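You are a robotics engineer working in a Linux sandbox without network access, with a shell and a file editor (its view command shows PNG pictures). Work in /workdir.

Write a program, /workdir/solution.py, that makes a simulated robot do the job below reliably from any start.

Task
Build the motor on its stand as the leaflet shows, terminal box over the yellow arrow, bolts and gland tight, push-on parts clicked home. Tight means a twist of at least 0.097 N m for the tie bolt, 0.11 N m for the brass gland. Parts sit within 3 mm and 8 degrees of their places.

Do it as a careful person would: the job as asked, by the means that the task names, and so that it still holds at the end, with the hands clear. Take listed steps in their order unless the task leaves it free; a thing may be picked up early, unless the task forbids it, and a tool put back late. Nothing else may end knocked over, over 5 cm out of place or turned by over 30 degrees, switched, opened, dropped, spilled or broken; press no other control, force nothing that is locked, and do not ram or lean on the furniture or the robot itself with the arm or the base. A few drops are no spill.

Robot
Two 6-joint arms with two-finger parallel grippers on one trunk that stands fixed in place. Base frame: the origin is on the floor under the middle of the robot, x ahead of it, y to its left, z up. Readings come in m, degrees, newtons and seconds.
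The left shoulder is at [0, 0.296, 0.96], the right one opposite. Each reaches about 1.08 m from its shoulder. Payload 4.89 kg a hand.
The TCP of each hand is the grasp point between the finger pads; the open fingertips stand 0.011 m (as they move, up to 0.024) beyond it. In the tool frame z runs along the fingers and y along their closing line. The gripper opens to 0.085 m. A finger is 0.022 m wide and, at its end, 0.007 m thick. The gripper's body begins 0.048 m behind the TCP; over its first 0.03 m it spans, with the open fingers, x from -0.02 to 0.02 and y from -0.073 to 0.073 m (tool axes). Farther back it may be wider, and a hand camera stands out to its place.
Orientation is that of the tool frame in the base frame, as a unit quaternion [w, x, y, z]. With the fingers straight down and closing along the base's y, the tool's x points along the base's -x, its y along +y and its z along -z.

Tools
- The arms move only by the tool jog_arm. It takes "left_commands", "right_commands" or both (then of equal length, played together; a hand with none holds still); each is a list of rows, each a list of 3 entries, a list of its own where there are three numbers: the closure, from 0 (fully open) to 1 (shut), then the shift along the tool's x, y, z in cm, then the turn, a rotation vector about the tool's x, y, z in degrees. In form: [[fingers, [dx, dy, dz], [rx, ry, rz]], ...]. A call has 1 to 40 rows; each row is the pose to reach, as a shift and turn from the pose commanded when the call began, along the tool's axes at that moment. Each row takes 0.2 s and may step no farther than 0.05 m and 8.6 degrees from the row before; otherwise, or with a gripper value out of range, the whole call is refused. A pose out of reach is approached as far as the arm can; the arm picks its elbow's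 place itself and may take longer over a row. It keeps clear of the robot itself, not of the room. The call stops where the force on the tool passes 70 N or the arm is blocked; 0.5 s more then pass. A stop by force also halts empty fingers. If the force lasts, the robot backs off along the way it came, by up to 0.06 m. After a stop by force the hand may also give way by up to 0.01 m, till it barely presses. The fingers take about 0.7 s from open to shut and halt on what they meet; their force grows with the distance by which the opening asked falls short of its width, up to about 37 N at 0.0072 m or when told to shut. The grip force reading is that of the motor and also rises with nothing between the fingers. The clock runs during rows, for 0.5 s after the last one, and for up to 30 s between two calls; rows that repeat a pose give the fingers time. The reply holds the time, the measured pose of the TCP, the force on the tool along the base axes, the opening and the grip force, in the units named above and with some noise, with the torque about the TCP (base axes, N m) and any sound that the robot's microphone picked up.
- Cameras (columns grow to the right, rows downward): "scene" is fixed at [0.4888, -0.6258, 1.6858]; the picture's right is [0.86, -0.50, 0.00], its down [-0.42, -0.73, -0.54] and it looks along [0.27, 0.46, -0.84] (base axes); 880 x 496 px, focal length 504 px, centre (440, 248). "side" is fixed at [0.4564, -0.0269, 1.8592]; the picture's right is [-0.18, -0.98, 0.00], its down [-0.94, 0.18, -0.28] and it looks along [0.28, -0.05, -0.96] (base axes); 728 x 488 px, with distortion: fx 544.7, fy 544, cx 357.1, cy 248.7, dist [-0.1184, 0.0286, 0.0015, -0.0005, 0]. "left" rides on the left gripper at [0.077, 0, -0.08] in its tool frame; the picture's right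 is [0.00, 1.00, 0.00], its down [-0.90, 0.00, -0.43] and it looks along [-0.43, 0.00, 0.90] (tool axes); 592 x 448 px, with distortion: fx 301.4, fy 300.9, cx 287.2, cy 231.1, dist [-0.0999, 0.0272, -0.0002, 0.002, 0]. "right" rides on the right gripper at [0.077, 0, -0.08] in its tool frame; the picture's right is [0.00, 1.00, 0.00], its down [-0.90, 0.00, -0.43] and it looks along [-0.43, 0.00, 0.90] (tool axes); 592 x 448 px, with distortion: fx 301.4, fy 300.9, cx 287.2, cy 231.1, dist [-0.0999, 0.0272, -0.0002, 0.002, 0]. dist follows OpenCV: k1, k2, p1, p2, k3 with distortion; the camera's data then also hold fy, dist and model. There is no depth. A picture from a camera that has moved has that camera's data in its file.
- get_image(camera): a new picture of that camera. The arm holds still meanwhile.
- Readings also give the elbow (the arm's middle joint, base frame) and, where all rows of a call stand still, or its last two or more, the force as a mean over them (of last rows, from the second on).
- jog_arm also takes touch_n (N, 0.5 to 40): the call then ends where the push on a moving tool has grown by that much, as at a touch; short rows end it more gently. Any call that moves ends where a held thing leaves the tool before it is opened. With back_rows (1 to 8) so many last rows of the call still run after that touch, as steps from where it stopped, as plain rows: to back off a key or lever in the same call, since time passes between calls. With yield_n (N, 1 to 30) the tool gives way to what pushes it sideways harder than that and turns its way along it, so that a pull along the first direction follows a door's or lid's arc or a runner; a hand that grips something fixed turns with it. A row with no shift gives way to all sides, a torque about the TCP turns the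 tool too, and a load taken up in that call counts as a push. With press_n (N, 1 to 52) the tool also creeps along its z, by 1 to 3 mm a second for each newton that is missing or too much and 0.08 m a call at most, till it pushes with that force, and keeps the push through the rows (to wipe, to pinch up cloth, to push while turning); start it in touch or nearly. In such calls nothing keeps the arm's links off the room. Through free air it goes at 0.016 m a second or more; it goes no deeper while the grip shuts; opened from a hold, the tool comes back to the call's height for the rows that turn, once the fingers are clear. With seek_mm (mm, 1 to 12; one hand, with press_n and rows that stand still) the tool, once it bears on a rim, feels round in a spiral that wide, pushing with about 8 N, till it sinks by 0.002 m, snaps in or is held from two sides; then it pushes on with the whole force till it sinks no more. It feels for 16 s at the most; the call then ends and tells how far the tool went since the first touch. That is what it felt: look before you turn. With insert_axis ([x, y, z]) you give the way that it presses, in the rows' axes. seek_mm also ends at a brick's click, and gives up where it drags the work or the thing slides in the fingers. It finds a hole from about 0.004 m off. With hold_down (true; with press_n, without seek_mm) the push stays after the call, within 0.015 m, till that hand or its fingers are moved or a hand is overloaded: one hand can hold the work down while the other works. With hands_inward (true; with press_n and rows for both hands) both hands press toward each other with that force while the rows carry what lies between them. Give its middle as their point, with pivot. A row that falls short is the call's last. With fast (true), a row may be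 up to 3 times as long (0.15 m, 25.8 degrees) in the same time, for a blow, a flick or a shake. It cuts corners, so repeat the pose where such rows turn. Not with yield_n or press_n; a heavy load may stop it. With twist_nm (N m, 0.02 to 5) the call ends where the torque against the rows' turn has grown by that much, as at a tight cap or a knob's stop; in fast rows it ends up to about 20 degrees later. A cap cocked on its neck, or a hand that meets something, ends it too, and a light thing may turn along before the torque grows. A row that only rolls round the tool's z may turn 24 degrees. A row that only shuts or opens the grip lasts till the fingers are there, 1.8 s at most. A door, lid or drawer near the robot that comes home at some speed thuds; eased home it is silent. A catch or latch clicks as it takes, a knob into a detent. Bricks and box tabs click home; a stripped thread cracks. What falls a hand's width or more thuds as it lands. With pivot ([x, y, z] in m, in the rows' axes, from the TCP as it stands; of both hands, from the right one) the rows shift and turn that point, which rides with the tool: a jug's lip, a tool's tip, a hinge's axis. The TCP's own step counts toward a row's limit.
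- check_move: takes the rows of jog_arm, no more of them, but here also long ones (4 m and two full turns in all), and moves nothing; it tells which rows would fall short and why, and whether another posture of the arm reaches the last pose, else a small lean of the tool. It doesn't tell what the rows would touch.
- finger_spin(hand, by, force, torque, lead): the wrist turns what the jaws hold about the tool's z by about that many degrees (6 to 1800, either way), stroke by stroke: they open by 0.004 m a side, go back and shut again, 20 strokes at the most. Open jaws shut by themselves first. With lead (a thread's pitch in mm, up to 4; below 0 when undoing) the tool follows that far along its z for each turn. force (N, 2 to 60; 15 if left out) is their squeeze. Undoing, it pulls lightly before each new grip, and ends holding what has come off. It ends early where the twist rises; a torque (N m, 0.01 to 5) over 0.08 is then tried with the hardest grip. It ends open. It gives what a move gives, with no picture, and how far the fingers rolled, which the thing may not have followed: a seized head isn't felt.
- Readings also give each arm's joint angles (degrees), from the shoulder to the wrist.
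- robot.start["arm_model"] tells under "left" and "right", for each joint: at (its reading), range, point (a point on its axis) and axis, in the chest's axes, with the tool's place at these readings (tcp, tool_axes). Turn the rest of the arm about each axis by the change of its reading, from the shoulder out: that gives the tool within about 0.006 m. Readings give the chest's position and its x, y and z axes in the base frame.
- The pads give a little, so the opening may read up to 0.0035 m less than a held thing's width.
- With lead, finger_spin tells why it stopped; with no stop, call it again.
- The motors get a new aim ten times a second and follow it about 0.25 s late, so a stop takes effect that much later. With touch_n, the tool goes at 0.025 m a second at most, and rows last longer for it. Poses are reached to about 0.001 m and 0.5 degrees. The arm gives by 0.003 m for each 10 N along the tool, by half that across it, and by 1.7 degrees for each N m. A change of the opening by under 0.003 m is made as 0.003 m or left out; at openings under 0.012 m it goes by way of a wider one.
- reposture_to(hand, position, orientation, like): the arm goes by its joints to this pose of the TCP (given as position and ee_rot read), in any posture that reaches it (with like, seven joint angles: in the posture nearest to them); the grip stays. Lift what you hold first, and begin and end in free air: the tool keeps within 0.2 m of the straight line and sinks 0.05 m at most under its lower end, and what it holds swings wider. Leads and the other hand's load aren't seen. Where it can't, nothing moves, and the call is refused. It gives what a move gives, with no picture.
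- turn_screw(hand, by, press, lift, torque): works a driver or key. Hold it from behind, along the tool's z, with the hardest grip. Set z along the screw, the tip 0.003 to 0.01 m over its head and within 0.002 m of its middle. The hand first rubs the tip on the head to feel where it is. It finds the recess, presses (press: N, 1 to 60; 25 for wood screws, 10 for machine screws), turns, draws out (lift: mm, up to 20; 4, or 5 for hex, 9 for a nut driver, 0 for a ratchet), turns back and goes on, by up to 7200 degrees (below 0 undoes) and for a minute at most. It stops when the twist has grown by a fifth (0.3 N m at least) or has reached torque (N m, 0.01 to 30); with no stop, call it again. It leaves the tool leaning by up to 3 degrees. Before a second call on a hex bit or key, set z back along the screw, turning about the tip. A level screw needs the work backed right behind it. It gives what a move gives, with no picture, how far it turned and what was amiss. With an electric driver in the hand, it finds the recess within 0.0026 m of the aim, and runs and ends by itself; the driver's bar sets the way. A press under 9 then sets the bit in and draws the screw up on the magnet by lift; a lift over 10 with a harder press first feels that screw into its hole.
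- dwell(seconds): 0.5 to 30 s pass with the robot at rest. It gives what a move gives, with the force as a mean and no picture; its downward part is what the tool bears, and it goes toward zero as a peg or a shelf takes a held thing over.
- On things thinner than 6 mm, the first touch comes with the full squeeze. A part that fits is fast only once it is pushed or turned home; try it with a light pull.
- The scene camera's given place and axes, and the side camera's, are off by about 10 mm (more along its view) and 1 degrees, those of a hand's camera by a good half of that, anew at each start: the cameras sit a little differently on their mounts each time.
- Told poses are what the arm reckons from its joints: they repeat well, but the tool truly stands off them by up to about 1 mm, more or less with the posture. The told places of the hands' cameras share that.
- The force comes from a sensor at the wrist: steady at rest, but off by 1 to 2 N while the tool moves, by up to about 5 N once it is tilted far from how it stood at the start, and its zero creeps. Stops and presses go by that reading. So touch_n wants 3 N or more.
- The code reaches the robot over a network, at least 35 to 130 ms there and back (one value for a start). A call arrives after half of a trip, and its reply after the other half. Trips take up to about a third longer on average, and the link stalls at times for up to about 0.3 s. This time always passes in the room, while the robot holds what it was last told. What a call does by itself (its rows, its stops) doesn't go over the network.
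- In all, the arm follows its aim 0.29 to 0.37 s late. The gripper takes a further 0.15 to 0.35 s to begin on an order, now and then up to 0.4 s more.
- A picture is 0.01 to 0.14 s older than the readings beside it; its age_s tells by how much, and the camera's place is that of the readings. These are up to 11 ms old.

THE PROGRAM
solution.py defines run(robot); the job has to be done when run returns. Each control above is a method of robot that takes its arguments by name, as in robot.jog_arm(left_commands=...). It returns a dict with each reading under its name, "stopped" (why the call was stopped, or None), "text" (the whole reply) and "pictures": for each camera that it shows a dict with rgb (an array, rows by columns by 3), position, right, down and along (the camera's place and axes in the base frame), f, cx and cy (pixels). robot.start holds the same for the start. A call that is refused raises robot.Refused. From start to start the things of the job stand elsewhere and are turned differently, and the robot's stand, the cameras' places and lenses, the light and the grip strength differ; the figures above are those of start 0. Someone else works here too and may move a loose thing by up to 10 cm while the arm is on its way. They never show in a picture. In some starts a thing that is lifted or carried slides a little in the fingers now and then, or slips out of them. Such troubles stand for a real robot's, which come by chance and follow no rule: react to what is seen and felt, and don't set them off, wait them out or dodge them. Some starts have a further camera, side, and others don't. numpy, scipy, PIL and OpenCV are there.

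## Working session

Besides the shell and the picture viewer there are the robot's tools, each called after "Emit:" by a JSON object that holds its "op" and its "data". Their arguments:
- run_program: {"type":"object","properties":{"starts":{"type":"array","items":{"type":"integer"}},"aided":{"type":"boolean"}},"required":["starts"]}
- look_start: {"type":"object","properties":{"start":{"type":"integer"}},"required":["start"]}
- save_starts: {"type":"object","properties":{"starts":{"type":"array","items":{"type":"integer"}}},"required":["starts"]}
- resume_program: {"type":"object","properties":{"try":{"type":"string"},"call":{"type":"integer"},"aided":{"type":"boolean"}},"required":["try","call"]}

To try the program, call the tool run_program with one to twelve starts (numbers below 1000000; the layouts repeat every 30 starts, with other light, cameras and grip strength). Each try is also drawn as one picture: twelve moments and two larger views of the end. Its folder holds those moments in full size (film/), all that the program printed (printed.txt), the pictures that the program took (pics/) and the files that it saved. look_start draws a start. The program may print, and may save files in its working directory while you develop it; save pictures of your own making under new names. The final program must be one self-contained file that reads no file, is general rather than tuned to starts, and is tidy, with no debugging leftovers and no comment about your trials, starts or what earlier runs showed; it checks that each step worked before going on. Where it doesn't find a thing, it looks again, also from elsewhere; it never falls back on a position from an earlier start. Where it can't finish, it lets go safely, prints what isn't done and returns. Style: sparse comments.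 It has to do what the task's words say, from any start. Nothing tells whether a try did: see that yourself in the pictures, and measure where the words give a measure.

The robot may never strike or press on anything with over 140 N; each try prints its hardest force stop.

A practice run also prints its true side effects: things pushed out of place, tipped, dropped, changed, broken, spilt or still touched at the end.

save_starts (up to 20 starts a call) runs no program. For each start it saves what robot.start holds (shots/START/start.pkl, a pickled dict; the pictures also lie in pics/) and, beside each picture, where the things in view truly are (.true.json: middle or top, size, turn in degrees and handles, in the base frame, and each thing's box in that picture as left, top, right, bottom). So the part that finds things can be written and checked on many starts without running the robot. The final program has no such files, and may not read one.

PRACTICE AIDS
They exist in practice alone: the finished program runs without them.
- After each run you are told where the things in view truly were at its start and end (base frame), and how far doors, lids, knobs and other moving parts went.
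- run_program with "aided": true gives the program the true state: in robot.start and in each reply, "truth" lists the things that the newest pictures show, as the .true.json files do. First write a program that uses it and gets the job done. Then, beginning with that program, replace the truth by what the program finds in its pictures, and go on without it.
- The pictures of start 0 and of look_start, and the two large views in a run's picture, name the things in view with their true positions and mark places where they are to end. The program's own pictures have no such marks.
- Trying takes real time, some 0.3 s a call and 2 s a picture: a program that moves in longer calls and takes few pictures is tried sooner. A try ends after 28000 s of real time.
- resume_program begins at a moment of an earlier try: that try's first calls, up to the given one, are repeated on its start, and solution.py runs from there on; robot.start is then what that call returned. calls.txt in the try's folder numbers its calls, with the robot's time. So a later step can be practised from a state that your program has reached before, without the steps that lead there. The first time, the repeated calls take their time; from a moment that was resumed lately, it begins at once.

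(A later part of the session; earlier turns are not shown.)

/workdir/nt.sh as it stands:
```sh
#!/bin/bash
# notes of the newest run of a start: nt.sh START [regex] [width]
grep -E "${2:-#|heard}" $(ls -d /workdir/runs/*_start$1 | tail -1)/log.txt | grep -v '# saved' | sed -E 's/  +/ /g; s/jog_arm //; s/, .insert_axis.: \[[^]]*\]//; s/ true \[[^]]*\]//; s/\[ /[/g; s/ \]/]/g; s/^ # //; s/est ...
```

```bash
cd /workdir; cat src/50_find.py
```

```text
# ---------------------------------------------------------------- finding things

BENCH = 0.725
CELL = 2 * MM
CORNER = np.array([0.4, -0.8])
GRID = np.stack(np.meshgrid(np.arange(0.4, 1.3, CELL), np.arange(-0.8, 0.9, CELL), indexing='ij'), -1)
HIDDEN = 255


def cell_of(points, size=CELL, cells=GRID.shape[:2]):
    index = np.rint((points[..., :2] - CORNER) / size).astype(int)
    return np.clip(index[..., 0], 0, cells[0] - 1), np.clip(index[..., 1], 0, cells[1] - 1)


def disc(radius):
    return cv2.getStructuringElement(cv2.MORPH_ELLIPSE, (2 * round(radius) + 1,) * 2)


def colour_table(views):
    """Log-likelihood of each paint for each colour code of one camera; its last column is that of the best paint."""
    rgb = np.vstack([view.rgb[::4, ::4].reshape(-1, 3) for view in views]).astype(float)
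    bench = np.median(rgb[(rgb[:, 1] > 1.07 * rgb[:, 0]) & (rgb[:, 1] > 1.02 * rgb[:, 2])], 0) + 8

    def tones(rgb):
        red, green, blue = np.log((rgb + 8) / bench).T
        return np.c_[(red + green + blue) / 3, red - green, blue - green]

    seen, columns = tones(np.indices((64, 64, 64)).reshape(3, -1).T * 4 + 1.5), []
    for light, red, blue, *spread in PAINTS.values():
        shown = np.minimum(np.exp(np.array([[red, 0, blue]]) + light - (red + blue) / 3) * bench - 8, 255)
        columns.append(-4 * np.log1p((((seen - tones(shown)) / spread) ** 2).sum(1) / 5) - np.log(spread).sum())
    mirrored = np.max([columns[PAINT_NAMES.index(name)] for name in ('white', 'grey', 'dark', 'bench')], 0)
    columns[PAINT_NAMES.index('steel')] = np.maximum(columns[PAINT_NAMES.index('steel')], mirrored - 1)
    return np.array(columns + [np.max(columns, 0)], np.float32).T.copy()


def colour_codes(rgb):
    return (rgb // 4) @ np.array([4096, 64, 1])


def draw_ground(view, things, bench_outline=None):
    """Notes in the view how unlike bare ground each pixel is (0 to 1; below 0 where a known thing hides the ground)."""
    ground = np.full(view.rgb.shape[:2], 0 if bench_outline is None else HIDDEN, np.uint8)
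    eye, ahead = view.pose[:3, 3], view.pose[:3, 2]

    def fill(points, value):
        points = points[(points - eye) @ ahead > 0.01]
        if len(points) > 2:
            cv2.fillConvexPoly(ground, cv2.convexHull(np.rint(view.project(points)).astype(np.int32)), value)

    if bench_outline is not None:
        pixels = np.dstack(np.meshgrid(*(np.arange(0, size, 4) + 1.5 for size in ground.shape[::-1]))).reshape(-1, 2)
        on = bench_outline[cell_of(view.on_level(pixels, BENCH))].reshape(-(-ground.shape[0] // 4), -1)
        ground[cv2.resize(on.astype(np.uint8), ground.shape[::-1], interpolation=cv2.INTER_NEAREST) > 0] = 0
    solids = [(carry(pose, solid.hull), solid.paint) for shape, pose in things for solid in shape.solids]
    for hull, paint in sorted(solids, key=lambda solid: solid[0][:, 2].max()):
        fill(hull, PAINT_NAMES.index(paint) if paint in ('grey', 'iron') else HIDDEN)
    for solid in view.fingers:
        fill(carry(view.tool @ SIDEWAYS, solid.hull), HIDDEN)
    known = (ground != HIDDEN) & (cv2.dilate(ground, disc(1)) == cv2.erode(ground, disc(1)))
    table, codes = view.hand.colours, colour_codes(view.rgb)
    texture = cv2.GaussianBlur(np.sqrt(view.tensor[..., 0] + view.tensor[..., 2]) * known, (0, 0), 1.5)
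    odd = np.maximum((table[codes, -1] - table[codes, ground * known]) / 2.5, texture / 4 - 1)
    for paint in np.unique(ground[known & (ground > 0)]):
        light = np.log(view.rgb[ground == paint].mean(1) + 8)
        light -= np.median(light)
        odd[ground == paint] = np.max([odd[ground == paint], light / 0.12 - 1, -light / 0.3 - 1.5], 0)
    view.odd = np.where(known, np.clip(odd, 0, 1), -1).astype(np.float32)


def evidence(view, points, paints):
    """How much better those paints explain the picture at these points than the known ground does, and where that is seen."""
    pixels, table = view.project(points), view.hand.colours
    odd, codes = view.sample(view.odd, pixels, cv2.INTER_NEAREST), colour_codes(view.sample(view.rgb, pixels))
    seen = view.inside(pixels) & (odd >= 0)
    return np.clip((table[codes, paints] - table[codes, -1] + 2.5 * odd) / 2, -1, 1) * seen, seen


def survey_level(views, heights, paint):
    """Mean evidence for a paint at those heights, over every second cell."""
    points = np.dstack([GRID, heights])[::2, ::2]
    total, count = np.zeros((2, *points.shape[:2]), np.float32)
    for view in views:
        near = norm(points[..., :2] - view.pose[:2, 3]) < 1.4 * (view.pose[2, 3] - BENCH)
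        gain, seen = evidence(view, points[near], paint)
        total[near] += gain
        count[near] += seen
    return (total - 0.2 * (count == 0)) / (count + 0.5)


def bench_map(views):
    """The bench top's outline, and what stands at its back: the leaflet and bins."""
    green, count = np.zeros((2, *GRID.shape[:2]), np.float32)
    points = np.dstack([GRID, np.full(GRID.shape[:2], BENCH)])
    for view in views:
        draw_ground(view, [])
        near = norm(GRID - view.pose[:2, 3]) < 0.65
        pixels = view.project(points[near])
        seen = view.inside(pixels) & (view.sample(view.odd, pixels, cv2.INTER_NEAREST) >= 0)
        fits = view.hand.colours[colour_codes(view.sample(view.rgb, pixels))]
        green[near] += seen & (fits[:, 0] == fits[:, -1])
        count[near] += seen
    bare = cv2.morphologyEx((green > 0.3 * count).astype(np.uint8), cv2.MORPH_OPEN, disc(3))
    _, labels, stats, _ = cv2.connectedComponentsWithStats(bare)
    top = labels == 1 + np.argmax(stats[1:, cv2.CC_STAT_AREA])
    outline = cv2.fillConvexPoly(np.zeros_like(bare), cv2.convexHull(cv2.findNonZero(top.astype(np.uint8))), 1)
    covered = (outline & ~top).astype(np.uint8)
    covered[GRID[..., 0] > 1.2] |= 1 - outline[GRID[..., 0] > 1.2]
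    _, labels = cv2.connectedComponents(cv2.morphologyEx(covered, cv2.MORPH_OPEN, disc(25)))
    backdrop = np.isin(labels, labels[(GRID[..., 0] > 1.2) & (labels > 0)]).astype(np.uint8)
    return outline > 0, cv2.dilate(backdrop, disc(11)) & covered > 0


def best_views(views, point, count):
    """The views that show the point nearest and most from above."""
    showing = [view for view in views if view.sees(point[None])[0] and view.inside(view.project(point), 8)]
    return sorted(showing, key=lambda view: norm((view.pose[:3, 3] - point) * (1.5, 1.5, 1)))[:count]


def colour_scores(shape, pose, shifts, views, limit=70):
    """Mean evidence over the shape's visible surface, for each shift of the pose."""
    total = np.zeros(len(shifts))
    for view in views:
        eye = carry(inverse(pose), view.pose[:3, 3])
        facing = (unit(eye - shape.points) * shape.normals).sum(1)
        chosen = np.flatnonzero(facing > 0.15)
        chosen = chosen[::len(chosen) // limit + 1]
        chosen = chosen[~shape.hides(eye, shape.points[chosen])]
        gain, _ = evidence(view, carry(pose, shape.points[chosen]) + shifts[:, None], shape.paints[chosen])
        total += gain @ facing[chosen] / (facing[chosen].sum() + 1e-9)
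    return total / max(len(views), 1)


def clearance(shape, pose, support):
    """How far the shape is above the support; below 0 if it is sunk into it."""
    points = carry(pose, shape.points)
    least = np.min([support[cell_of(points + offset)] for offset in 3 * MM * np.array([X, -X, Y, -Y])], 0)
    return (points[:, 2] - least).min()


def lowered(shape, pose, support):
    return shifted(pose, -clearance(shape, pose, support) * Z)


def resting(shape, rotation, place, support):
    """The pose with its middle over the place."""
    return lowered(shape, frame((*(place[:2] - (rotation @ shape.middle)[:2]), BENCH), rotation), support)


def leans(kind, place, support):
    """Level and, if the place is by the edge of a plate, tipped over that edge."""
    ring = np.array([polar(0.8 * SHAPES[kind].reach, a) for a in range(0, 360, 15)])
    heights = support[cell_of(place + ring)]
    if kind in LEVEL or np.ptp(heights) == 0:
        return [UP]
    return [UP, turn(np.cross(unit(np.r_[(heights - heights.mean()) @ ring, 0]), Z), 17)]


def rotations(kind):
    period = PERIODS.get(kind, 0)
    for rest in RESTS.get(kind, (UP,)):
        turns = (period if kind != 'gland' else 0) if abs(rest[2, 2]) > 0.9 else 360
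        yield from (turn(Z, a) @ rest for a in range(0, max(turns, 1), 15))


def centre_of(kind, pose):
    return carry(pose, CORES[kind].hull.mean(0))


def likely_places(kind, views, allowed, support):
    """Peaks of the paint of the part's most telling solid, at its height in each way that the part may lie."""
    shape, core, places, chosen = SHAPES[kind], CORES[kind], [], []
    radius, bore = np.median(np.ptp(core.hull, axis=0)) / 2, getattr(core, 'bore', 0) * (kind == 'stator')
    half = int(1.5 * radius / (2 * CELL)) + 2
    rho = norm(np.indices((2 * half + 1,) * 2).T - half) * 2 * CELL
    inner, outer = (rho <= radius) & (rho >= bore), rho > radius + 2 * CELL
    heights = {round((core.hull @ rest[2]).max() - (shape.points @ rest[2]).min(), 2) for rest in RESTS.get(kind, (UP,))}
    for height in heights:
        level = survey_level(views, support + height, PAINT_NAMES.index(core.paint))
        level = cv2.filter2D(level, -1, inner / inner.sum()) - 0.6 * cv2.filter2D(np.maximum(level, 0), -1, outer / outer.sum())
        level[~allowed[::2, ::2]] = -9
        peaks = np.argwhere((level == cv2.dilate(level, disc(min(radius / (2 * CELL), 10)))) & (level > -0.5))
        places += [(level[i, j], GRID[2 * i, 2 * j]) for i, j in peaks]
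    for _, place in sorted(places, key=first, reverse=True)[:60]:
        if all(norm(place - other) > 10 * MM for other in chosen):
            chosen.append(place)
    return chosen


def judged(shape, pose, views, spread, others, axes=UP):
    """Fits the pose. Returns its rating by edges and colours, the pose, and how much of its edges is seen."""
    pose, met, length = fit(shape, pose, views, spread, others, axes=axes)
    return met + 0.4 * colour_scores(shape, pose, np.zeros((1, 3)), views, 300)[0], pose, length


def likeliest(trials):
    """Of fits to the same views, the one that explains the most."""
    usual = np.mean([length for _, _, length in trials]) + 1
    return max(trials, key=lambda trial: (trial[0] - 0.75) * (1 + trial[2] / usual))[:2]


def screw_contrast(pose, views):
    """Above 0 where the pictures show the block's screws on its top, below 0 where they show that face plain."""
    screws, gaps = (np.array([(x, y, 34) for x in xs for y in (-5, 5)]) * MM for xs in ((-10, 0, 10), (-5, 5)))
    total = 0
    for view in views:
        way = view.pose[:3, 3] - carry(pose, screws.mean(0))
        area = unit(way) @ pose[:3, 2] / norm(way) ** 2
        if area > 2 and view.sees(carry(pose, screws)).mean() > 0.6:
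            tones = [np.log(view.sample(view.rgb, view.project(carry(pose, spots))) + 8.0).mean(0) for spots in (screws, gaps)]
            total += area * np.clip((tones[0] - tones[1]) @ (-1, 1, 0) / 0.04 - 1, -1, 1)
    return total


def screws_on_top(pose, views, others):
    """The block fits its outline in four ways; this is the one that agrees with its screws."""
    shape = SHAPES['block']
    ways = [swung(pose, pose[:3, 1], a, carry(pose, shape.middle)) for a in QUARTERS]
    ways = [fit(shape, way, views[:4], (1, 1, 1, 2, 2, 2), others, False)[0] for way in ways]
    return max(ways, key=lambda way: screw_contrast(way, views) - (way[2, 2] < -0.7))


def explain(kind, guesses, views, others, support, slide):
    """The best fit from the guesses (likeliest first) and from its quarter turns, with its rating.
    Doubted are poses that are hidden, sunk or afloat, and bolts, since any long edge looks like one."""
    shape, free = SHAPES[kind], np.array((slide, slide, 5, 14, 14, 15))
    usual = free * (1, 1, 0, 0, 0, 1) if kind in LEVEL else free

    def trial(pose, spread, doubt=0.0):
        rating, pose, length = judged(shape, pose, views[:4], spread, others)
        points = carry(pose, shape.points[::len(shape.points) // 60 + 1])
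        doubt += np.interp(max(view.sees(points, others).mean() for view in views[:4]), (0.2, 0.55), (0.8, 0))
        doubt += np.interp(clearance(shape, pose, support) / MM, (-20, -3, 3, 12), (0.5, 0, 0, 0.1))
        return rating - doubt - 0.2 * (kind == 'bolt'), pose, length

    trials = [trial(pose, usual) for pose in guesses[:3]]
    if max(trials, key=first)[0] < 0.45:
        return 0, None
    trials += [trial(pose, usual) for pose in guesses[3:9]]
    pose = likeliest(trials)[1]
    if kind in LEVEL:
        trials.append(trial(pose, free / 2, 0.08))
    else:
        turns = [swung(pose, axis, a, centre_of(kind, pose)) for axis in pose[:3, :3].T for a in QUARTERS[1:]]
        trials += [trial(lowered(shape, way, support), free, 0.03) for way in turns]
    pose = likeliest(trials)[1]
    rating, pose = likeliest(trials + [trial(pose, share * usual) for share in (0.3, 0.6, 1.2)])
    return rating, screws_on_top(pose, views, others) if kind == 'block' else pose


def tidied(kind, pose, support):
    """The pose set level and down on the support, where it nearly is."""
    shape = SHAPES[kind]
    if kind in RINGS and pose[2, 2] < 0:
        pose = swung(pose, pose[:3, 0], 180, centre_of(kind, pose))
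    up, facet = pose[2, :3], {60: 60, 180: 90}.get(PERIODS.get(kind), 1e-6)
    lying = np.r_[polar(1, heading(up) - wrapped(heading(up) - 90, facet)), RESTS['bolt'][0][2, 2] * (kind == 'bolt')]
    flat = np.sign(up[2]) * Z if abs(up[2]) > 0.7 else lying
    hard_to_see = kind in (*RINGS, 'gland') and np.ptp(support[cell_of(carry(pose, shape.points))]) == 0
    if angle(up, flat) < ((18 if kind == 'washer' else 12) if hard_to_see else 4.5):
        pose = swung(pose, np.cross(pose[:3, :3] @ flat, Z), angle(up, flat), centre_of(kind, pose))
    return lowered(shape, pose, support) if abs(clearance(shape, pose, support)) < 3.5 * MM else pose


def find(kind, views, others, allowed, support):
    """The best pose of that kind of thing in the views, with its rating."""
    shape, best = SHAPES[kind], (0, None)
    steps = np.linspace(-1, 1, 7) * max(0.25 * shape.reach, 9 * MM)
    shifts = np.array([(x, y, 0) for x in steps for y in steps])
    for place in likely_places(kind, views, allowed, support)[:14]:
        near, guesses, kept = best_views(views, np.r_[place, support[cell_of(place)] + 0.02], 8), [], []
        for lean, rotation in itertools.product(leans(kind, place, support), rotations(kind)) if near else ():
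            middle = place + (rotation @ (shape.middle - CORES[kind].hull.mean(0)))[:2]
            pose = resting(shape, lean @ rotation, middle, support)
            scores = colour_scores(shape, pose, shifts, near[:4])
            guesses.append((scores.max(), shifted(pose, shifts[scores.argmax()])))
        for score, pose in sorted(guesses, key=first, reverse=True):
            if score > -0.2 and all(apart(pose, other)[1] > 16 for other in kept):
                kept.append(pose)
        if kept:
            best = max(best, explain(kind, kept, near, others, support, max(steps[1] - steps[0], 6 * MM) / MM), key=first)
        if best[0] > 0.8:
            break
    return best


def upright_bolt(pose, views, others):
    return likeliest([judged(SHAPES['bolt'], pose, views, (s, s, s, s, s, 30), others) for s in (1, 2, 4)])


def held_pose(kind, view, others):
    """The pose of the part between the fingers, with its rating. It may have slid, or swung about the closing line."""
    (shape, known), view.held = view.held[0], []
    draw_ground(view, [])
    closing, tip = view.tool[:3, 1], tip_depth(view.opening)
    across = unit(np.cross(closing, Z))
    axes = np.c_[across, closing, np.cross(across, closing)]
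    pads = [carry(view.tool, [(x * MM, side * view.opening / 2, tip - z * MM) for x in range(-11, 12, 2) for z in range(0, 37, 2)])
            for side in (-1, 1)]

    def trial(guess, spread, doubt):
        rating, pose, length = judged(shape, guess, [view], spread, others, axes)
        gap = max(shape.distance(carry(inverse(pose), pad)).min() for pad in pads)
        fell_back = apart(pose, known)[1] < 10 < apart(guess, known)[1]
        return rating - doubt - 0.15 * fell_back - np.interp(gap / MM, (2.5, 6), (0, 0.6)), pose, length

    slid, pivot = shifted(known, -4 * MM * Z), carry(view.tool, (tip - 5 * MM) * Z)
    trials = [trial(known, (0.7, 0.5, 0.7, 1, 2, 1), 0), trial(slid, (0.4, 0.4, 8, 0.7, 1, 0.7), 0.05),
              trial(slid, (0.5, 0.5, 8, 1.5, 7, 2), 0.14), trial(known, (4, 0.5, 2, 3, 3, 8), 0.25)]
    trials += [trial(swung(slid, closing, a, pivot), (6, 0.5, 7, 1, 12, 2), 0.15 + abs(a) / 400)
               for a in (-80, -60, -40, -20, 20, 40, 60, 80)]
    if kind == 'gland':
        trials.append(trial(swung(known, closing, 180, centre_of(kind, known)), (2, 0.5, 2, 1, 3, 1), 0.05))
    note('held', *[f'{t[0]:.2f}' for t in trials])
    rating, pose = likeliest(trials)
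    view.held = [(shape, pose)]
    return rating, pose


def pose_on_axis(kind, pose, height, views, others):
    """The best fit of a part at that pose, or stuck up to that much above it, with its rating."""
    shape, yaw = SHAPES[kind], 30 if PERIODS.get(kind) == 60 else 2 * (kind in PERIODS)
    for view in views:
        draw_ground(view, [])
    trials = [judged(shape, pose, views, (1.5, 1.5, 2, 1.5, 1.5, yaw), others)]
    for rise in np.arange(-4 * MM, height + 8 * MM, 8 * MM):
        rating, stuck, length = judged(shape, shifted(pose, rise * Z), views, (4, 4, 5, 12, 12, yaw), others)
        trials.append((rating - 0.14, stuck, length))
    note('axis', *[f'{t[0]:.2f}' for t in trials])
    return likeliest(trials)
```

```bash
cd /workdir; ./nt.sh 1004 '# (plan|confirm|grip|search|TROUBLE|seated)' | grep -E 'gland|seal|TROUBLE'; echo; ./nt.sh 1012 '# (plan|confirm|grip|search|TROUBLE|seated)' | grep -E 'gland|TROUBLE'; cat tmp/pics.py tmp/ov.py tmp/lab.py
```

```text
search gland 1.01 pics 10,11,12 no truth
plan gland left 23.78 lean 38 width 23 8.0 8.0 direct [790.1 109.5 817.]
confirm gland 1.1 pics 132,133 no truth
plan gland left 23.78 lean 38 width 23 8.0 8.0 direct [790.1 109.5 817.]
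grip gland 0.93 turned 176.48 [-27.4 13.3 -1.3] pics 134 no truth
TROUBLE the gland sits badly in the fingers 
plan gland left 23.77 lean 38 width 23 8.0 8.0 direct [790.1 109.5 817.]
confirm gland 1.02 pics 135,136 no truth
plan gland left 23.78 lean 38 width 23 8.0 8.0 direct [790.1 109.5 817.]
grip gland 1.04 turned 1.3 [-0.1 -0.1 0.4] pics 137 no truth
grip gland 1.01 turned 0.55 [0.1 -0.1 0.1] pics 139 no truth
seated gland 1.05 [-1. -0.4 -0.7] pics 140,141 no truth
plan seal left 5.19 lean 0 width 22 8.0 8.0 direct [870.4 150.1 871.]
confirm seal 1.19 pics 149,150 no truth
plan seal left 5.64 lean 16 width 22 8.0 8.0 direct [870.4 150.1 871.]
grip seal 0.86 turned 17.41 [0.8 -1.2 -1.4] pics 151 no truth
TROUBLE the seal sits badly in the fingers 
plan seal left 6.28 lean 0 width 22 8.0 8.0 direct [870.4 150.1 869.]
confirm seal 1.39 pics 152,153 no truth
plan seal left 6.28 lean 0 width 22 8.0 8.0 direct [870.4 150.1 869.]
grip seal 0.84 turned 0.01 [-0.1 0.2 -0.4] pics 154 no truth
grip seal 1.0 turned 0.04 [0.3 0.1 -0.1] pics 156 no truth
seated seal 1.15 [-0.1 -1.7 38.7] pics 157,158 no truth
seated seal 1.1 [-0.6 -1.5 39.6] pics 159,160,161 no truth
TROUBLE the seal is not in its place 
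seated seal 1.2 [-0.2 -1.9 39.] pics 162,163 no truth
seated seal 1.15 [-0.5 -1.8 39.4] pics 164,165,166 no truth
plan seal left 7.43 lean 21 width 22 8.0 8.0 direct [870.4 150.1 871.]
confirm seal 0.87 pics 167,168 no truth
plan seal left 6.97 lean 20 width 22 8.0 8.0 direct [870.4 150.1 871.]
grip seal 1.07 turned 0.05 [-0.2 -0.1 -2.] pics 169 no truth
grip seal 1.24 turned 0.3 [0.3 -0.2 0.] pics 171 no truth
seated seal 1.13 [-0.5 -1. -0.8] pics 172,173 no truth

search gland 0.95 pics 10,11,12 no truth
plan gland left 23.81 lean 38 width 23 8.0 8.0 direct [740.2 159.3 817.]
confirm gland 1.08 pics 113,114 no truth
plan gland left 23.81 lean 38 width 23 8.0 8.0 direct [740.2 159.3 817.]
grip gland 0.99 turned 0.4 [-0.1 -0. -0.2] pics 115 no truth
grip gland 0.86 turned 176.76 [0.6 0.3 29.6] pics 117 no truth
TROUBLE the gland sits badly in the fingers 
plan gland left 23.73 lean 38 width 23 8.0 8.0 direct [740.2 159.3 817.]
confirm gland 0.92 pics 118,119 no truth
plan gland left 23.8 lean 38 width 23 8.0 8.0 direct [740.2 159.3 817.]
grip gland 1.09 turned 1.05 [-0.2 -0.1 -0.] pics 120 no truth
grip gland 0.9 turned 0.92 [-0.2 -0.2 0.] pics 122 no truth
seated gland 1.02 [-1.3 -1.1 -0.7] pics 123,124 no truth
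import sys,glob,cv2,numpy as np
run=sorted(glob.glob(f'/workdir/runs/*{sys.argv[1]}'))[-1]
fs=sorted([f for f in glob.glob(run+'/pics/*.png') if not f.split('/')[-1].startswith('000')],key=lambda f:int(f.split('/')[-1].split('_')[0]))
ims=[]
for a in sys.argv[2:]:
    f=fs[int(a)] if a.startswith('-') else fs[int(a)-1]
    im=cv2.imread(f)[::-1,::-1]; im=(255*(im/255.)**0.8).astype(np.uint8); ims.append(im); print(f.split('/')[-1],end=' ')
c=len(ims) if len(ims)<3 else 2 if len(ims)<=4 else 3
while len(ims)%c: ims.append(ims[0]*0)
cv2.imwrite('/workdir/tmp/a.png',np.vstack([np.hstack(ims[i:i+c]) for i in range(0,len(ims),c)]))
exec(open('/workdir/tmp/lab.py').read())
# ov.py RUN pic... : crops round the fitted pose in the records that use these pictures
want=[int(a) for a in sys.argv[2:]]; ims={}
for r in records(sys.argv[1]):
    for i,d in enumerate(r['views']):
        if d['number'] in want and d['number'] not in ims:
            v=rviews(dict(r,views=[d]))[0]; v.held=[]
            p=r['pose'] if r['pose'] is not None else r['before']
            c=v.project(carry(p,SHAPES[r['kind']].middle)); h=max(45,1.6*SHAPES[r['kind']].reach*301/norm(v.pose[:3,3]-p[:3,3])); s=200/h
            M=np.array([[-s,0,s*(c[0]+h)],[0,-s,s*(c[1]+h)]])
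            im=cv2.warpAffine(v.rgb[...,::-1].copy(),M,(400,400),flags=cv2.INTER_CUBIC); im=(255*(im/255.)**0.75).astype(np.uint8)
            if r['pose'] is not None:
                for q in edge_marks(SHAPES[r['kind']],p,v)[1]@M[:,:2].T+M[:,2]: cv2.circle(im,(int(q[0]*8),int(q[1]*8)),7,(0,0,255),-1,cv2.LINE_AA,3)
            cv2.putText(im,f"{d['number']} {r['tag']}",(4,16),0,0.55,(0,255,255),1); ims[d['number']]=im
sheet([ims[k] for k in want if k in ims],min(4,len(ims)),'/workdir/tmp/a.png')
def note(*a,**k): pass
import sys,glob,pickle,time,json,os
for f in sorted(glob.glob('/workdir/src/*.py')):
    if os.path.basename(f)<os.environ.get('UPTO','99'): exec(compile(open(f).read(),f,'exec'))
np.set_printoptions(precision=1,suppress=True,linewidth=160)
TZ=0.725
class H: pass
def oldview(run,name,cache={}):
    p=pickle.load(open(f'{run}/{name}.pkl','rb'))
    h=H(); x=pickle.load(open(run+'/cal.pk','rb'))[p['hand']]; h.eye=frame(x[:3],Rotation.from_rotvec(x[3:]).as_matrix()); h.name=p['hand']
    return View(p,h,p['open'])
def overlay(view,items,scale=3,size=None,others=()):
    allp=[]
    for shape,pose in items:
        allp.append(edge_marks(shape,pose,view,others)[1])
    P=np.vstack(allp)
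    if len(P)==0: return np.zeros((size or 50,size or 50,3),np.uint8)
    c=(P.min(0)+P.max(0))/2; h=(P.max(0)-P.min(0)).max()/2+8
    if size: scale=size/(2*h)
    n=int(round(2*h*scale)); M=np.array([[-scale,0,scale*(c[0]+h)],[0,-scale,scale*(c[1]+h)]])
    im=cv2.warpAffine(view.rgb[...,::-1].copy(),M,(n,n),flags=cv2.INTER_CUBIC)
    im=(255*(im/255.)**0.75).astype(np.uint8)
    for P,col in zip(allp,itertools.cycle([(0,0,255),(255,0,255),(0,255,255)])):
        for q in P@M[:,:2].T+M[:,2]: cv2.circle(im,(int(q[0]*8),int(q[1]*8)),7,col,-1,cv2.LINE_AA,3)
    return im
def sheet(ims,cols,out):
    h=max(i.shape[0] for i in ims);w=max(i.shape[1] for i in ims)
    ims=[np.pad(i,((0,h-i.shape[0]),(0,w-i.shape[1]),(0,0))) for i in ims]
    while len(ims)%cols: ims.append(np.zeros_like(ims[0]))
    cv2.imwrite(out,np.vstack([np.hstack(ims[i:i+cols]) for i in range(0,len(ims),cols)]))
def dims(shape,items,span=5):
    """per line: fitted outward, z, x, y offsets (mm)"""
    out=[]
    lines=list(shape.lines)
    for li,line in enumerate(lines):
        c=(line[:,:3].min(0)+line[:,:3].max(0))/2
        A=[];E=[];W=[]
        for pose,view in items:
            eye=carry(inverse(pose),view.pose[:3,3])
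            class S: pass
            s=S(); s.edges=lambda e:[line]; s.hides=shape.hides
            pts,pix,nor,sl,w=edge_marks(s,pose,view)
            if len(pts)<2: continue
            loc=carry(inverse(pose),pts); sl=sl@pose[:3,:3]
            idx=np.argmin(norm(loc[:,None]-line[None,:,:3]),1); t=line[idx,3:]
            outw=np.cross(t,Z)
            off=np.arange(-span,span+.1,0.5)
            e,h=edge_peaks(view.edge_strength(pix[:,None]+off[:,None]*nor[:,None],nor[:,None]),off*0.5); e=e*2
            A.append(np.c_[(sl*outw).sum(1),sl[:,2],sl[:,0],sl[:,1]]*MM);E.append(e);W.append(w*h/(h+6))
        if not A: continue
        A=np.vstack(A);E=np.concatenate(E);W=np.concatenate(W);x=np.zeros(4)
        for it in range(10):
            t=W/(1+((E-A@x)/0.7)**2); x=np.linalg.solve((A.T*t)@A+np.eye(4)*0.5,(A.T*t)@E)
        if abs(line[0,5])<0.5: print(f'  line {li} c={np.round(c/MM,1)} half={np.round((line[:,:2].max(0)-c[:2])/MM,1)} out {x[0]:+.2f} z {x[1]:+.2f} xy {x[2]:+.2f} {x[3]:+.2f} q {t.sum()/len(t):.2f}')
def up(x,y,z,yaw=0): return frame((x,y,z),turn(Z,yaw))
class Bot: pass
def survey(n,cal=True):
    f=sorted(glob.glob(f'/workdir/runs/*_start{n}/survey.pkl'))[-1]
    d=pickle.load(open(f,'rb')); b=Bot(); b.start=d['start']
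    hands={k:Hand(b,k) for k in('left','right')}; views=[]; truth={}
    for name,pic,reading,tr in d['views']:
        h=hands[name]; h.reading=reading; v=View(pic,h); views.append(v)
        for t in tr or []: truth[(t['name'],round(t['centre'][0],2),round(t['centre'][1],2))]=t
    c=f[:-4]+'.cal'
    for h in hands.values(): h.colours=colour_table([v for v in views if v.hand is h])
    if cal:
        if os.path.exists(c) and cal!='new':
            for k,m in pickle.load(open(c,'rb')).items(): hands[k].mount=m
        else:
            for h in hands.values():
                t=time.time(); k=calibrate(h,[v for v in views if v.hand is h]); e=inverse(MOUNT)@h.mount
                0 and print(n,h.name,k,(e[:3,3]/MM).round(1),np.degrees(rotvec(e[:3,:3])).round(2),round(time.time()-t,1))
            pickle.dump({k:h.mount for k,h in hands.items()},open(c,'wb'))
    return hands,views,list(truth.values())
STARTS=sorted({int(f.split('_start')[1].split('/')[0]) for f in glob.glob('/workdir/runs/*_start*/survey.pkl')})
def ortho(views,z=0.74,s=1/0.0016,xr=(0.58,1.1),yr=(-0.52,0.42)):
    xx,yy=np.meshgrid(np.arange(xr[1],xr[0],-1/s),np.arange(yr[1],yr[0],-1/s),indexing='ij')
    P=np.dstack([xx,yy,0*xx+z]); best=np.full(xx.shape,9.); out=np.zeros(xx.shape+(3,),np.uint8)
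    for v in views:
        uv=v.project(P).astype(np.float32); d=norm(P[...,:2]-v.pose[:2,3]); ok=v.inside(uv)&((uv[...,1]<270)|(abs(uv[...,0]-290)<95))&(d<best)
        out[ok]=cv2.remap(v.rgb,uv,None,cv2.INTER_LINEAR)[ok]; best[ok]=d[ok]
    return out[...,::-1].copy()
KIND={'motor flange':'flange','stator frame':'stator','rear shield':'shield','small rotor':'rotor','sealed bearing':'bearing','preload washer':'washer','shaft seal':'seal','motor capacitor':'capacitor','terminal block':'block','tie bolt':'bolt','brass gland':'gland','terminal box lid':'lid'}
def records(run):
    run=sorted(glob.glob(f'/workdir/runs/*{run}'))[-1]; out=[]
    with open(run+'/records.pkl','rb') as f:
        try:
            while 1: r=pickle.load(f); r['run']=run; out.append(r)
        except EOFError: pass
    return out
@functools.cache
def picfiles(run): return sorted([f for f in glob.glob(run+'/pics/*.png') if not f.split('/')[-1].startswith('000')],key=lambda f:int(f.split('/')[-1].split('_')[0]))
def picture(run,k):
    f=picfiles(run)[k-1]; p=json.load(open(f[:-3]+'json')); p['rgb']=cv2.imread(f)[...,::-1].copy(); return p
@functools.lru_cache(4)
def colours(run,name):
    return np.load(pickle.load(open(sorted(glob.glob(run+'/state*.pkl'))[0],'rb'))['big'])[name]
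def rviews(r):
    out=[]
    for d in r['views']:
        h=H(); h.opening=d['opening']; h.pose=d['tool']; h.load=None; h.mount=d['mount']; h.name=d['hand']; h.colours=colours(r['run'],h.name)
        v=View(picture(r['run'],d['number']),h); v.number=d['number']
        if d['held'] and r['tag']=='grip': v.held=[(SHAPES[r['kind']],d['held'][0])]
        out.append(v)
    return out
def rothers(r): return [(SHAPES[n.split()[-1]],p) for n,p in r['things'].items()]
def rtruth(r):
    T=[t for t in r['truth'] if KIND.get(t['name'])==r['kind']]
    c=carry(r['pose'] if r['pose'] is not None else r['before'],SHAPES[r['kind']].middle)
    return min(T,key=lambda t:norm(t['centre']-c)) if T else None
```

```bash
cd /workdir; python tmp/ov.py 033_start1004 133 134 137 150 151 154 167 169; cp tmp/a.png tmp/b.png; python tmp/ov.py 033_start1012 114 115 117 122; python -c "
import cv2,numpy as np
cv2.imwrite('/workdir/tmp/a.png',np.vstack([cv2.imread('/workdir/tmp/b.png'),cv2.imread('/workdir/tmp/a.png')]))"; grep -B1 -E '# grip (gland|seal)' runs/033_start1004/log.txt runs/033_start1012/log.txt | cut -c1-160 | grep -A1 held | grep -v '^--'
```

```text
runs/033_start1004/log.txt-   # held 0.90 0.86 0.85 0.65 0.06 0.01 0.24 0.56 0.73 0.61 0.20 0.00 0.93
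runs/033_start1004/log.txt:   # grip gland 0.93 turned 176.48 [-27.4  13.3  -1.3] pics 134 no truth
runs/033_start1004/log.txt-   # held 1.04 0.97 0.93 0.85 0.18 -0.03 0.43 0.46 0.79 0.56 0.28 0.15 0.96
runs/033_start1004/log.txt:   # grip gland 1.04 turned 1.3 [-0.1 -0.1  0.4] pics 137 no truth
runs/033_start1004/log.txt-   # held 1.01 1.00 0.88 0.76 0.22 0.20 0.39 0.46 0.84 0.58 0.31 0.15 0.88
runs/033_start1004/log.txt:   # grip gland 1.01 turned 0.55 [ 0.1 -0.1  0.1] pics 139 no truth
runs/033_start1004/log.txt-   # held 0.57 0.66 0.62 0.42 0.41 0.37 0.31 0.47 0.86 0.40 0.52 0.52
runs/033_start1004/log.txt:   # grip seal 0.86 turned 17.41 [ 0.8 -1.2 -1.4] pics 151 no truth
runs/033_start1004/log.txt-   # held 0.84 0.84 0.79 0.81 0.67 0.79 0.83 0.82 0.81 0.39 0.16 0.57
runs/033_start1004/log.txt:   # grip seal 0.84 turned 0.01 [-0.1  0.2 -0.4] pics 154 no truth
runs/033_start1004/log.txt-   # held 1.00 0.93 0.84 0.86 0.71 0.78 0.80 0.77 0.83 0.43 0.23 0.57
runs/033_start1004/log.txt:   # grip seal 1.0 turned 0.04 [ 0.3  0.1 -0.1] pics 156 no truth
runs/033_start1004/log.txt-   # held 1.07 1.07 0.98 0.85 0.50 0.24 0.83 0.82 0.84 0.50 0.38 0.38
runs/033_start1004/log.txt:   # grip seal 1.07 turned 0.05 [-0.2 -0.1 -2. ] pics 169 no truth
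runs/033_start1004/log.txt-   # held 1.24 1.14 1.04 1.00 0.72 0.79 0.82 0.88 0.95 0.49 0.36 0.43
runs/033_start1004/log.txt:   # grip seal 1.24 turned 0.3 [ 0.3 -0.2  0. ] pics 171 no truth
runs/033_start1012/log.txt-   # held 0.99 0.93 0.73 0.74 0.25 0.27 0.50 0.61 0.73 0.65 0.17 0.29 0.87
runs/033_start1012/log.txt:   # grip gland 0.99 turned 0.4 [-0.1 -0.  -0.2] pics 115 no truth
runs/033_start1012/log.txt-   # held 0.82 0.68 0.67 0.57 0.06 0.11 0.26 0.42 0.60 0.60 0.40 -0.00 0.86
runs/033_start1012/log.txt:   # grip gland 0.86 turned 176.76 [ 0.6  0.3 29.6] pics 117 no truth
runs/033_start1012/log.txt-   # held 1.09 0.99 0.79 0.74 0.23 0.24 0.26 0.66 0.71 0.65 0.33 0.16 0.95
runs/033_start1012/log.txt:   # grip gland 1.09 turned 1.05 [-0.2 -0.1 -0. ] pics 120 no truth
runs/033_start1012/log.txt-   # held 0.90 0.87 0.72 0.66 0.07 0.18 0.30 0.39 0.62 0.67 0.40 0.05 0.83
runs/033_start1012/log.txt:   # grip gland 0.9 turned 0.92 [-0.2 -0.2  0. ] pics 122 no truth
runs/033_start1012/log.txt-   # held 1.15 1.12 1.02 0.93 0.69 0.81 0.81 0.86 0.85 0.39 0.29 0.66
runs/033_start1012/log.txt:   # grip seal 1.15 turned 0.14 [ 0.1 -0.1 -0.3] pics 134 no truth
runs/033_start1012/log.txt-   # held 1.09 1.05 0.97 0.92 0.74 0.81 0.78 0.87 0.70 0.44 0.33 0.22
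runs/033_start1012/log.txt:   # grip seal 1.09 turned 0.05 [ 0.3 -0.  -0.2] pics 136 no truth
```

View /workdir/tmp/a.png

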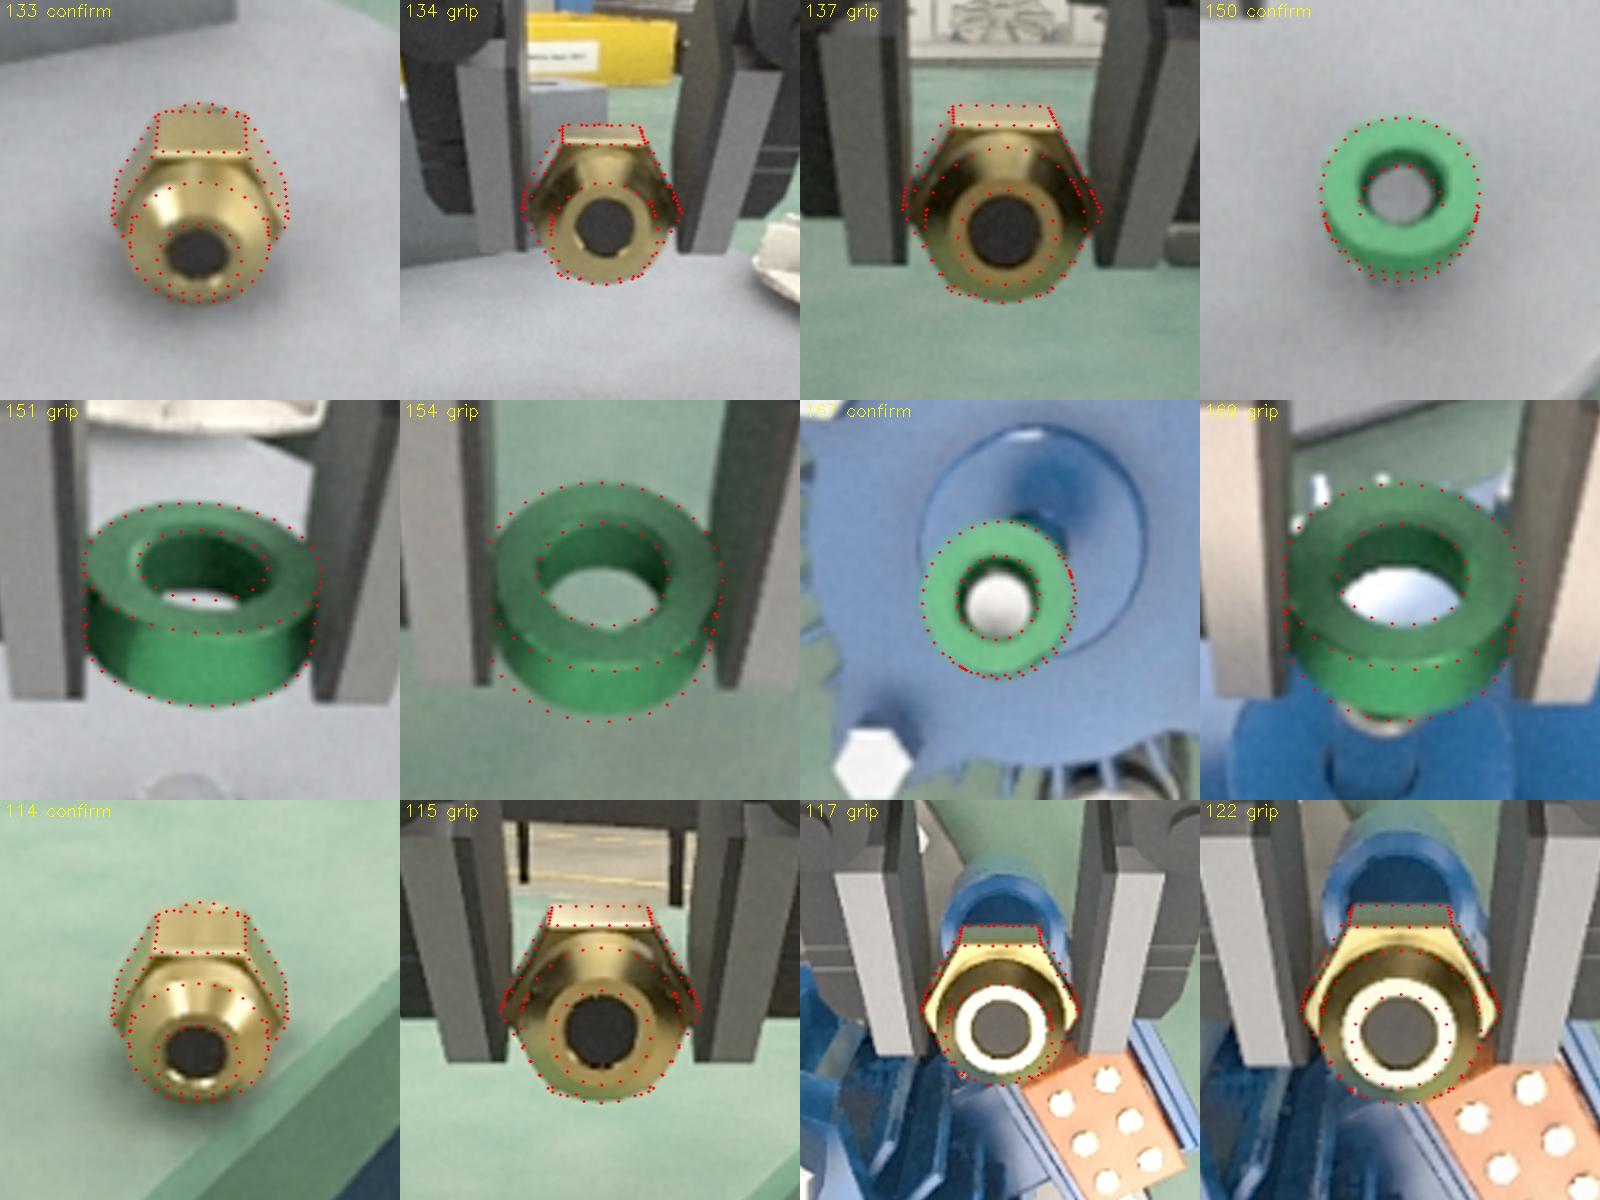

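```bash
cd /workdir; cat src/20_parts.py; cat tmp/h1.py
```

```text
# ---------------------------------------------------------------- the parts, each upright with its foot at z = 0

QUARTERS = (0, 90, 180, 270)
EARS = [polar(50, 45 + a) for a in QUARTERS]
BOX, BOSS, CUP = (0, -80), (40, -80), (-74, 0)
RACK = [(91, 34.5 - 48 * k) for k in range(4)]
PEGS = {'bearing': (-94, 112), 'second bearing': (-94, 52), 'washer': (-94, -8), 'seal': (-94, -63), 'collar': (35, 30)}
HOLDER = (75.5, 104.2)


def stator_shape():
    fins = [a + b for a in QUARTERS for b in (-28, -17, -5.6, 5.6, 17, 28)]
    comb = [(38, -21), (47.5, -25.5), (53.5, -6), (53.5, 6), (47.5, 25.5), (38, 21)]
    rim = np.vstack([circle(43, 80), circle(39.6, 80)])
    rim = rim[np.abs(wrapped(np.degrees(np.arctan2(rim[:, 1], rim[:, 0])) - 45, 90)) > 6]
    lines = [rim, np.vstack([segment((*polar(44, a), 77), (*polar(53.5, a), 77)) for a in fins])]
    lines += [circle(32.5, 76), outline(rectangle(-16.5, 16.5, -12, 12) + BOX, 48)]
    solids = [Round(43, 0, 80, 39.6, edges='', paint='blue'), Round(39.6, 10, 66, 23, edges='', paint='dark'),
              Round(33, 66, 76, 26, edges='', paint='orange'),
              Prism(rectangle(-22, 22, -18, 18) + BOX, 0, 43, paint='blue'),
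              Prism(rectangle(-18.5, 18.5, -14.5, 14.5) + BOX, 43, 48, edges='t', paint='blue'),
              Prism(rectangle(-12, 12, -63, -53), 0, 36, edges='', paint='blue'),
              Round(11.5, 0, 49, 8.3, BOSS, paint='blue'), Round(17.3, 2, 33.5, 15.5, CUP, paint='dark')]
    solids += [Prism(turned(comb, a), 3, 77, edges='', paint='blue') for a in QUARTERS]
    return Shape(solids, lines)


def shield_shape():
    ear = [(38, -14), (58, -6), (58, 6), (38, 14)]
    edge = [(43, -13), (58, -6), (58, 6), (43, 13)] + [polar(45, a) for a in (30, 45, 60)]
    solids = [Round(45, 0, 12, edges='', paint='blue'), Round(21, 12, 25.5, 6.5, edges='tis', paint='blue')]
    solids += [Prism(turned(ear, 45 + a), 0, 12, edges='', paint='blue') for a in QUARTERS]
    lines = [outline(np.vstack([turned(edge, 45 + a) for a in QUARTERS]), 12)]
    return Shape(solids, lines + [circle(3.5, 12, at) for at in EARS])


def fan_shape():
    blades = [Prism(turned(rectangle(12, 41, -0.7, 0.7), 40 * k), 2, 14, edges='', paint='white') for k in range(9)]
    return Shape([Round(42, 0, 2, edges='t', paint='white'), Round(12, 2, 27, 5.8, edges='tis', paint='white')] + blades)


def ring_shape(radius, height, bore, paint):
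    return Shape([Round(radius, 0, height, bore, paint=paint)], (), 2.5 * MM)


SHAPES = {
    'stand': Shape(
        [Prism(rectangle(-74.5, 74.5, -74.5, 74.5), 0, 10, edges='t', paint='iron'),
         Prism([(0, -74), (12, -60.5), (-12, -60.5)], 9.5, 10.2, edges='t', paint='brass'),
         Round(58, 10, 35, 25, edges='tis', paint='iron')]
        + [Round(3.2, 35, 42, at=(x, 0), edges='s') for x in (-50, 50)]
        + [Round(5, 10, 14, at=(x, y), edges='t') for x in (-65, 65) for y in (-65, 65)], (), 8 * MM),
    'tray': Shape(
        [Prism(rectangle(-128, 120, -150, 147), 0, 10, edges='t', paint='grey'), Round(20, 10, 55, 6.4, HOLDER),
         Prism(rectangle(79, 103, -128, 48), 10, 50)]
        + [Round(6, 10, 22, at=at, edges='') for at in PEGS.values()],
        [circle(4.2, 50, at) for at in RACK], 8 * MM),
    'flange': Shape(
        [Round(60, 0, 8, edges='t', paint='blue'), Round(21, 8, 20, 16.5, edges='tis', paint='blue'),
         Round(39.5, 8, 12, 36.5, edges='ti', paint='blue')]
        + [Round(5.1, 8, 16.6, 3, at, edges='ts', paint='blue') for at in EARS],
        [circle(4, 8, polar(50, a)) for a in QUARTERS] + [circle(8, 12.6)]),
    'bearing': Shape([Round(16, 0, 10, 13.5), Round(13.5, 0, 10, 8.3, edges='i', paint='red'),
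                      Round(8.3, 0, 10, 5.9, edges='i')], (), 2.5 * MM),
    'stator': stator_shape(),
    'rotor': Shape([Round(4.2, 0, 20, edges='bs'), Round(5.5, 20, 48, edges='s'), Round(20.8, 48, 96.5, edges='tb'),
                    Round(21.7, 53, 91.6), Round(7.9, 96.5, 109.5, edges='ts'), Round(5.5, 109.5, 173.6, edges='s'),
                    Round(4.6, 173.6, 175, edges='t')]),
    'washer': ring_shape(15, 4, 6, 'dark'),
    'shield': shield_shape(),
    'bolt': Shape([Round(2.6, 0, 85, edges='bs'), Prism(hexagon(12.8), 85, 99)], (), 3 * MM),
    'capacitor': Shape([Round(15, 0, 36, edges='tbs', paint='white'), Round(15, 36, 48, edges='ts', paint='dark'),
                        Round(15, 48, 56, edges='ts', paint='white')]),
    'block': Shape([Prism(rectangle(-16, 16, -11, 11), 0, 34, paint='orange')]
                   + [Round(2.5, 33.5, 34.3, at=(x, y), edges='t', paint='brass') for x in (-10, 0, 10) for y in (-5, 5)],
                   (), 3 * MM),
    'gland': Shape([Round(7.2, 0, 9, edges='bs', paint='brass'), Prism(hexagon(20), 9, 21, paint='brass'),
                    Round(8.8, 21, 27, edges='ts', paint='brass'), Round(5.2, 27, 31, edges='t', paint='brass')], (), 2.5 * MM),
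    'lid': Shape([Prism(rectangle(-22, 22, -18, 18), 0, 22, paint='dark')], [outline(rectangle(-19, 19, -15, 15), 0)], 3 * MM),
    'seal': ring_shape(11, 8, 6, 'green'),
    'fan': fan_shape(),
    'collar': ring_shape(9.3, 8, 5.8, 'red'),
    'cowl': Shape([Round(61, 0, 66, edges='tbs', paint='blue'), Round(56, 66, 71.5, edges='t', paint='blue'),
                   Round(16.6, 71.5, 87, edges='ts', paint='blue')], [circle(r, 71.5) for r in (32, 34.5, 48.7)], 6 * MM),
}

# The turn about its axis after which a thing is the same again (0: round), and the ways in which it may lie.
UP, OVER, SIDE, END = np.eye(3), turn(X, 180), turn(X, 90), turn(Y, 90)
PERIODS = {'stand': 360, 'tray': 360, 'stator': 360, 'flange': 90, 'shield': 90, 'block': 180, 'lid': 180,
           'gland': 60, 'bolt': 60}
RESTS = {'rotor': (UP, SIDE), 'bolt': (turn(X, 87.4),), 'capacitor': (UP, SIDE, OVER), 'gland': (UP, SIDE),
         'block': (UP, SIDE, END, OVER), 'lid': (UP, SIDE, END), 'seal': (UP, SIDE), 'collar': (UP, SIDE)}
RINGS = ('bearing', 'washer', 'seal', 'collar')
LEVEL = ('stand', 'tray', 'stator', 'flange', 'shield', 'cowl')
# The solid by which each kind is best spotted.
CORES = {kind: shape.solids[{'stator': 2, 'bearing': 1, 'rotor': 2, 'gland': 1, 'bolt': 1}.get(kind, 0)] for kind, shape in SHAPES.items()}
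CORES['capacitor'] = Round(15, 0, 56, paint='white')
exec(open('/workdir/tmp/lab.py').read())
cv2.setNumThreads(1)
import multiprocessing as mp
def one(run):
    out=[]
    for r in records(run):
        if r['tag']!='grip': continue
        t=rtruth(r)
        if t is None or r['kind']=='stator': continue
        v=rviews(r)[0]
        if not v.held: continue
        # the pose that was believed before the look
        h=v.hand.name; before=v.tool@r['grips'][h]
        v.held=[(SHAPES[r['kind']],before)]
        rating,pose=held_pose(r['kind'],v,rothers(r))
        e=lambda p:(carry(p,SHAPES[r['kind']].middle)-t['centre'])/MM
        out.append((run,r['name'],v.number,round(rating,2),e(before),e(r['pose']),e(pose),round(angle(pose[:3,2],Z)),t['tilt']))
    return out
if __name__=='__main__':
    runs=[os.path.basename(d) for d in sorted(glob.glob('/workdir/runs/02[7-9]_*'))]
    with mp.Pool(4) as p: R=sum(p.map(one,runs,1),[])
    pickle.dump(R,open('/workdir/tmp/h1.pk','wb'))
    print(len(R))
    for x in R:
        if norm(x[5])>3.5 or norm(x[6])>3.5 or abs(x[7]-x[8])>8: print(*x)
```

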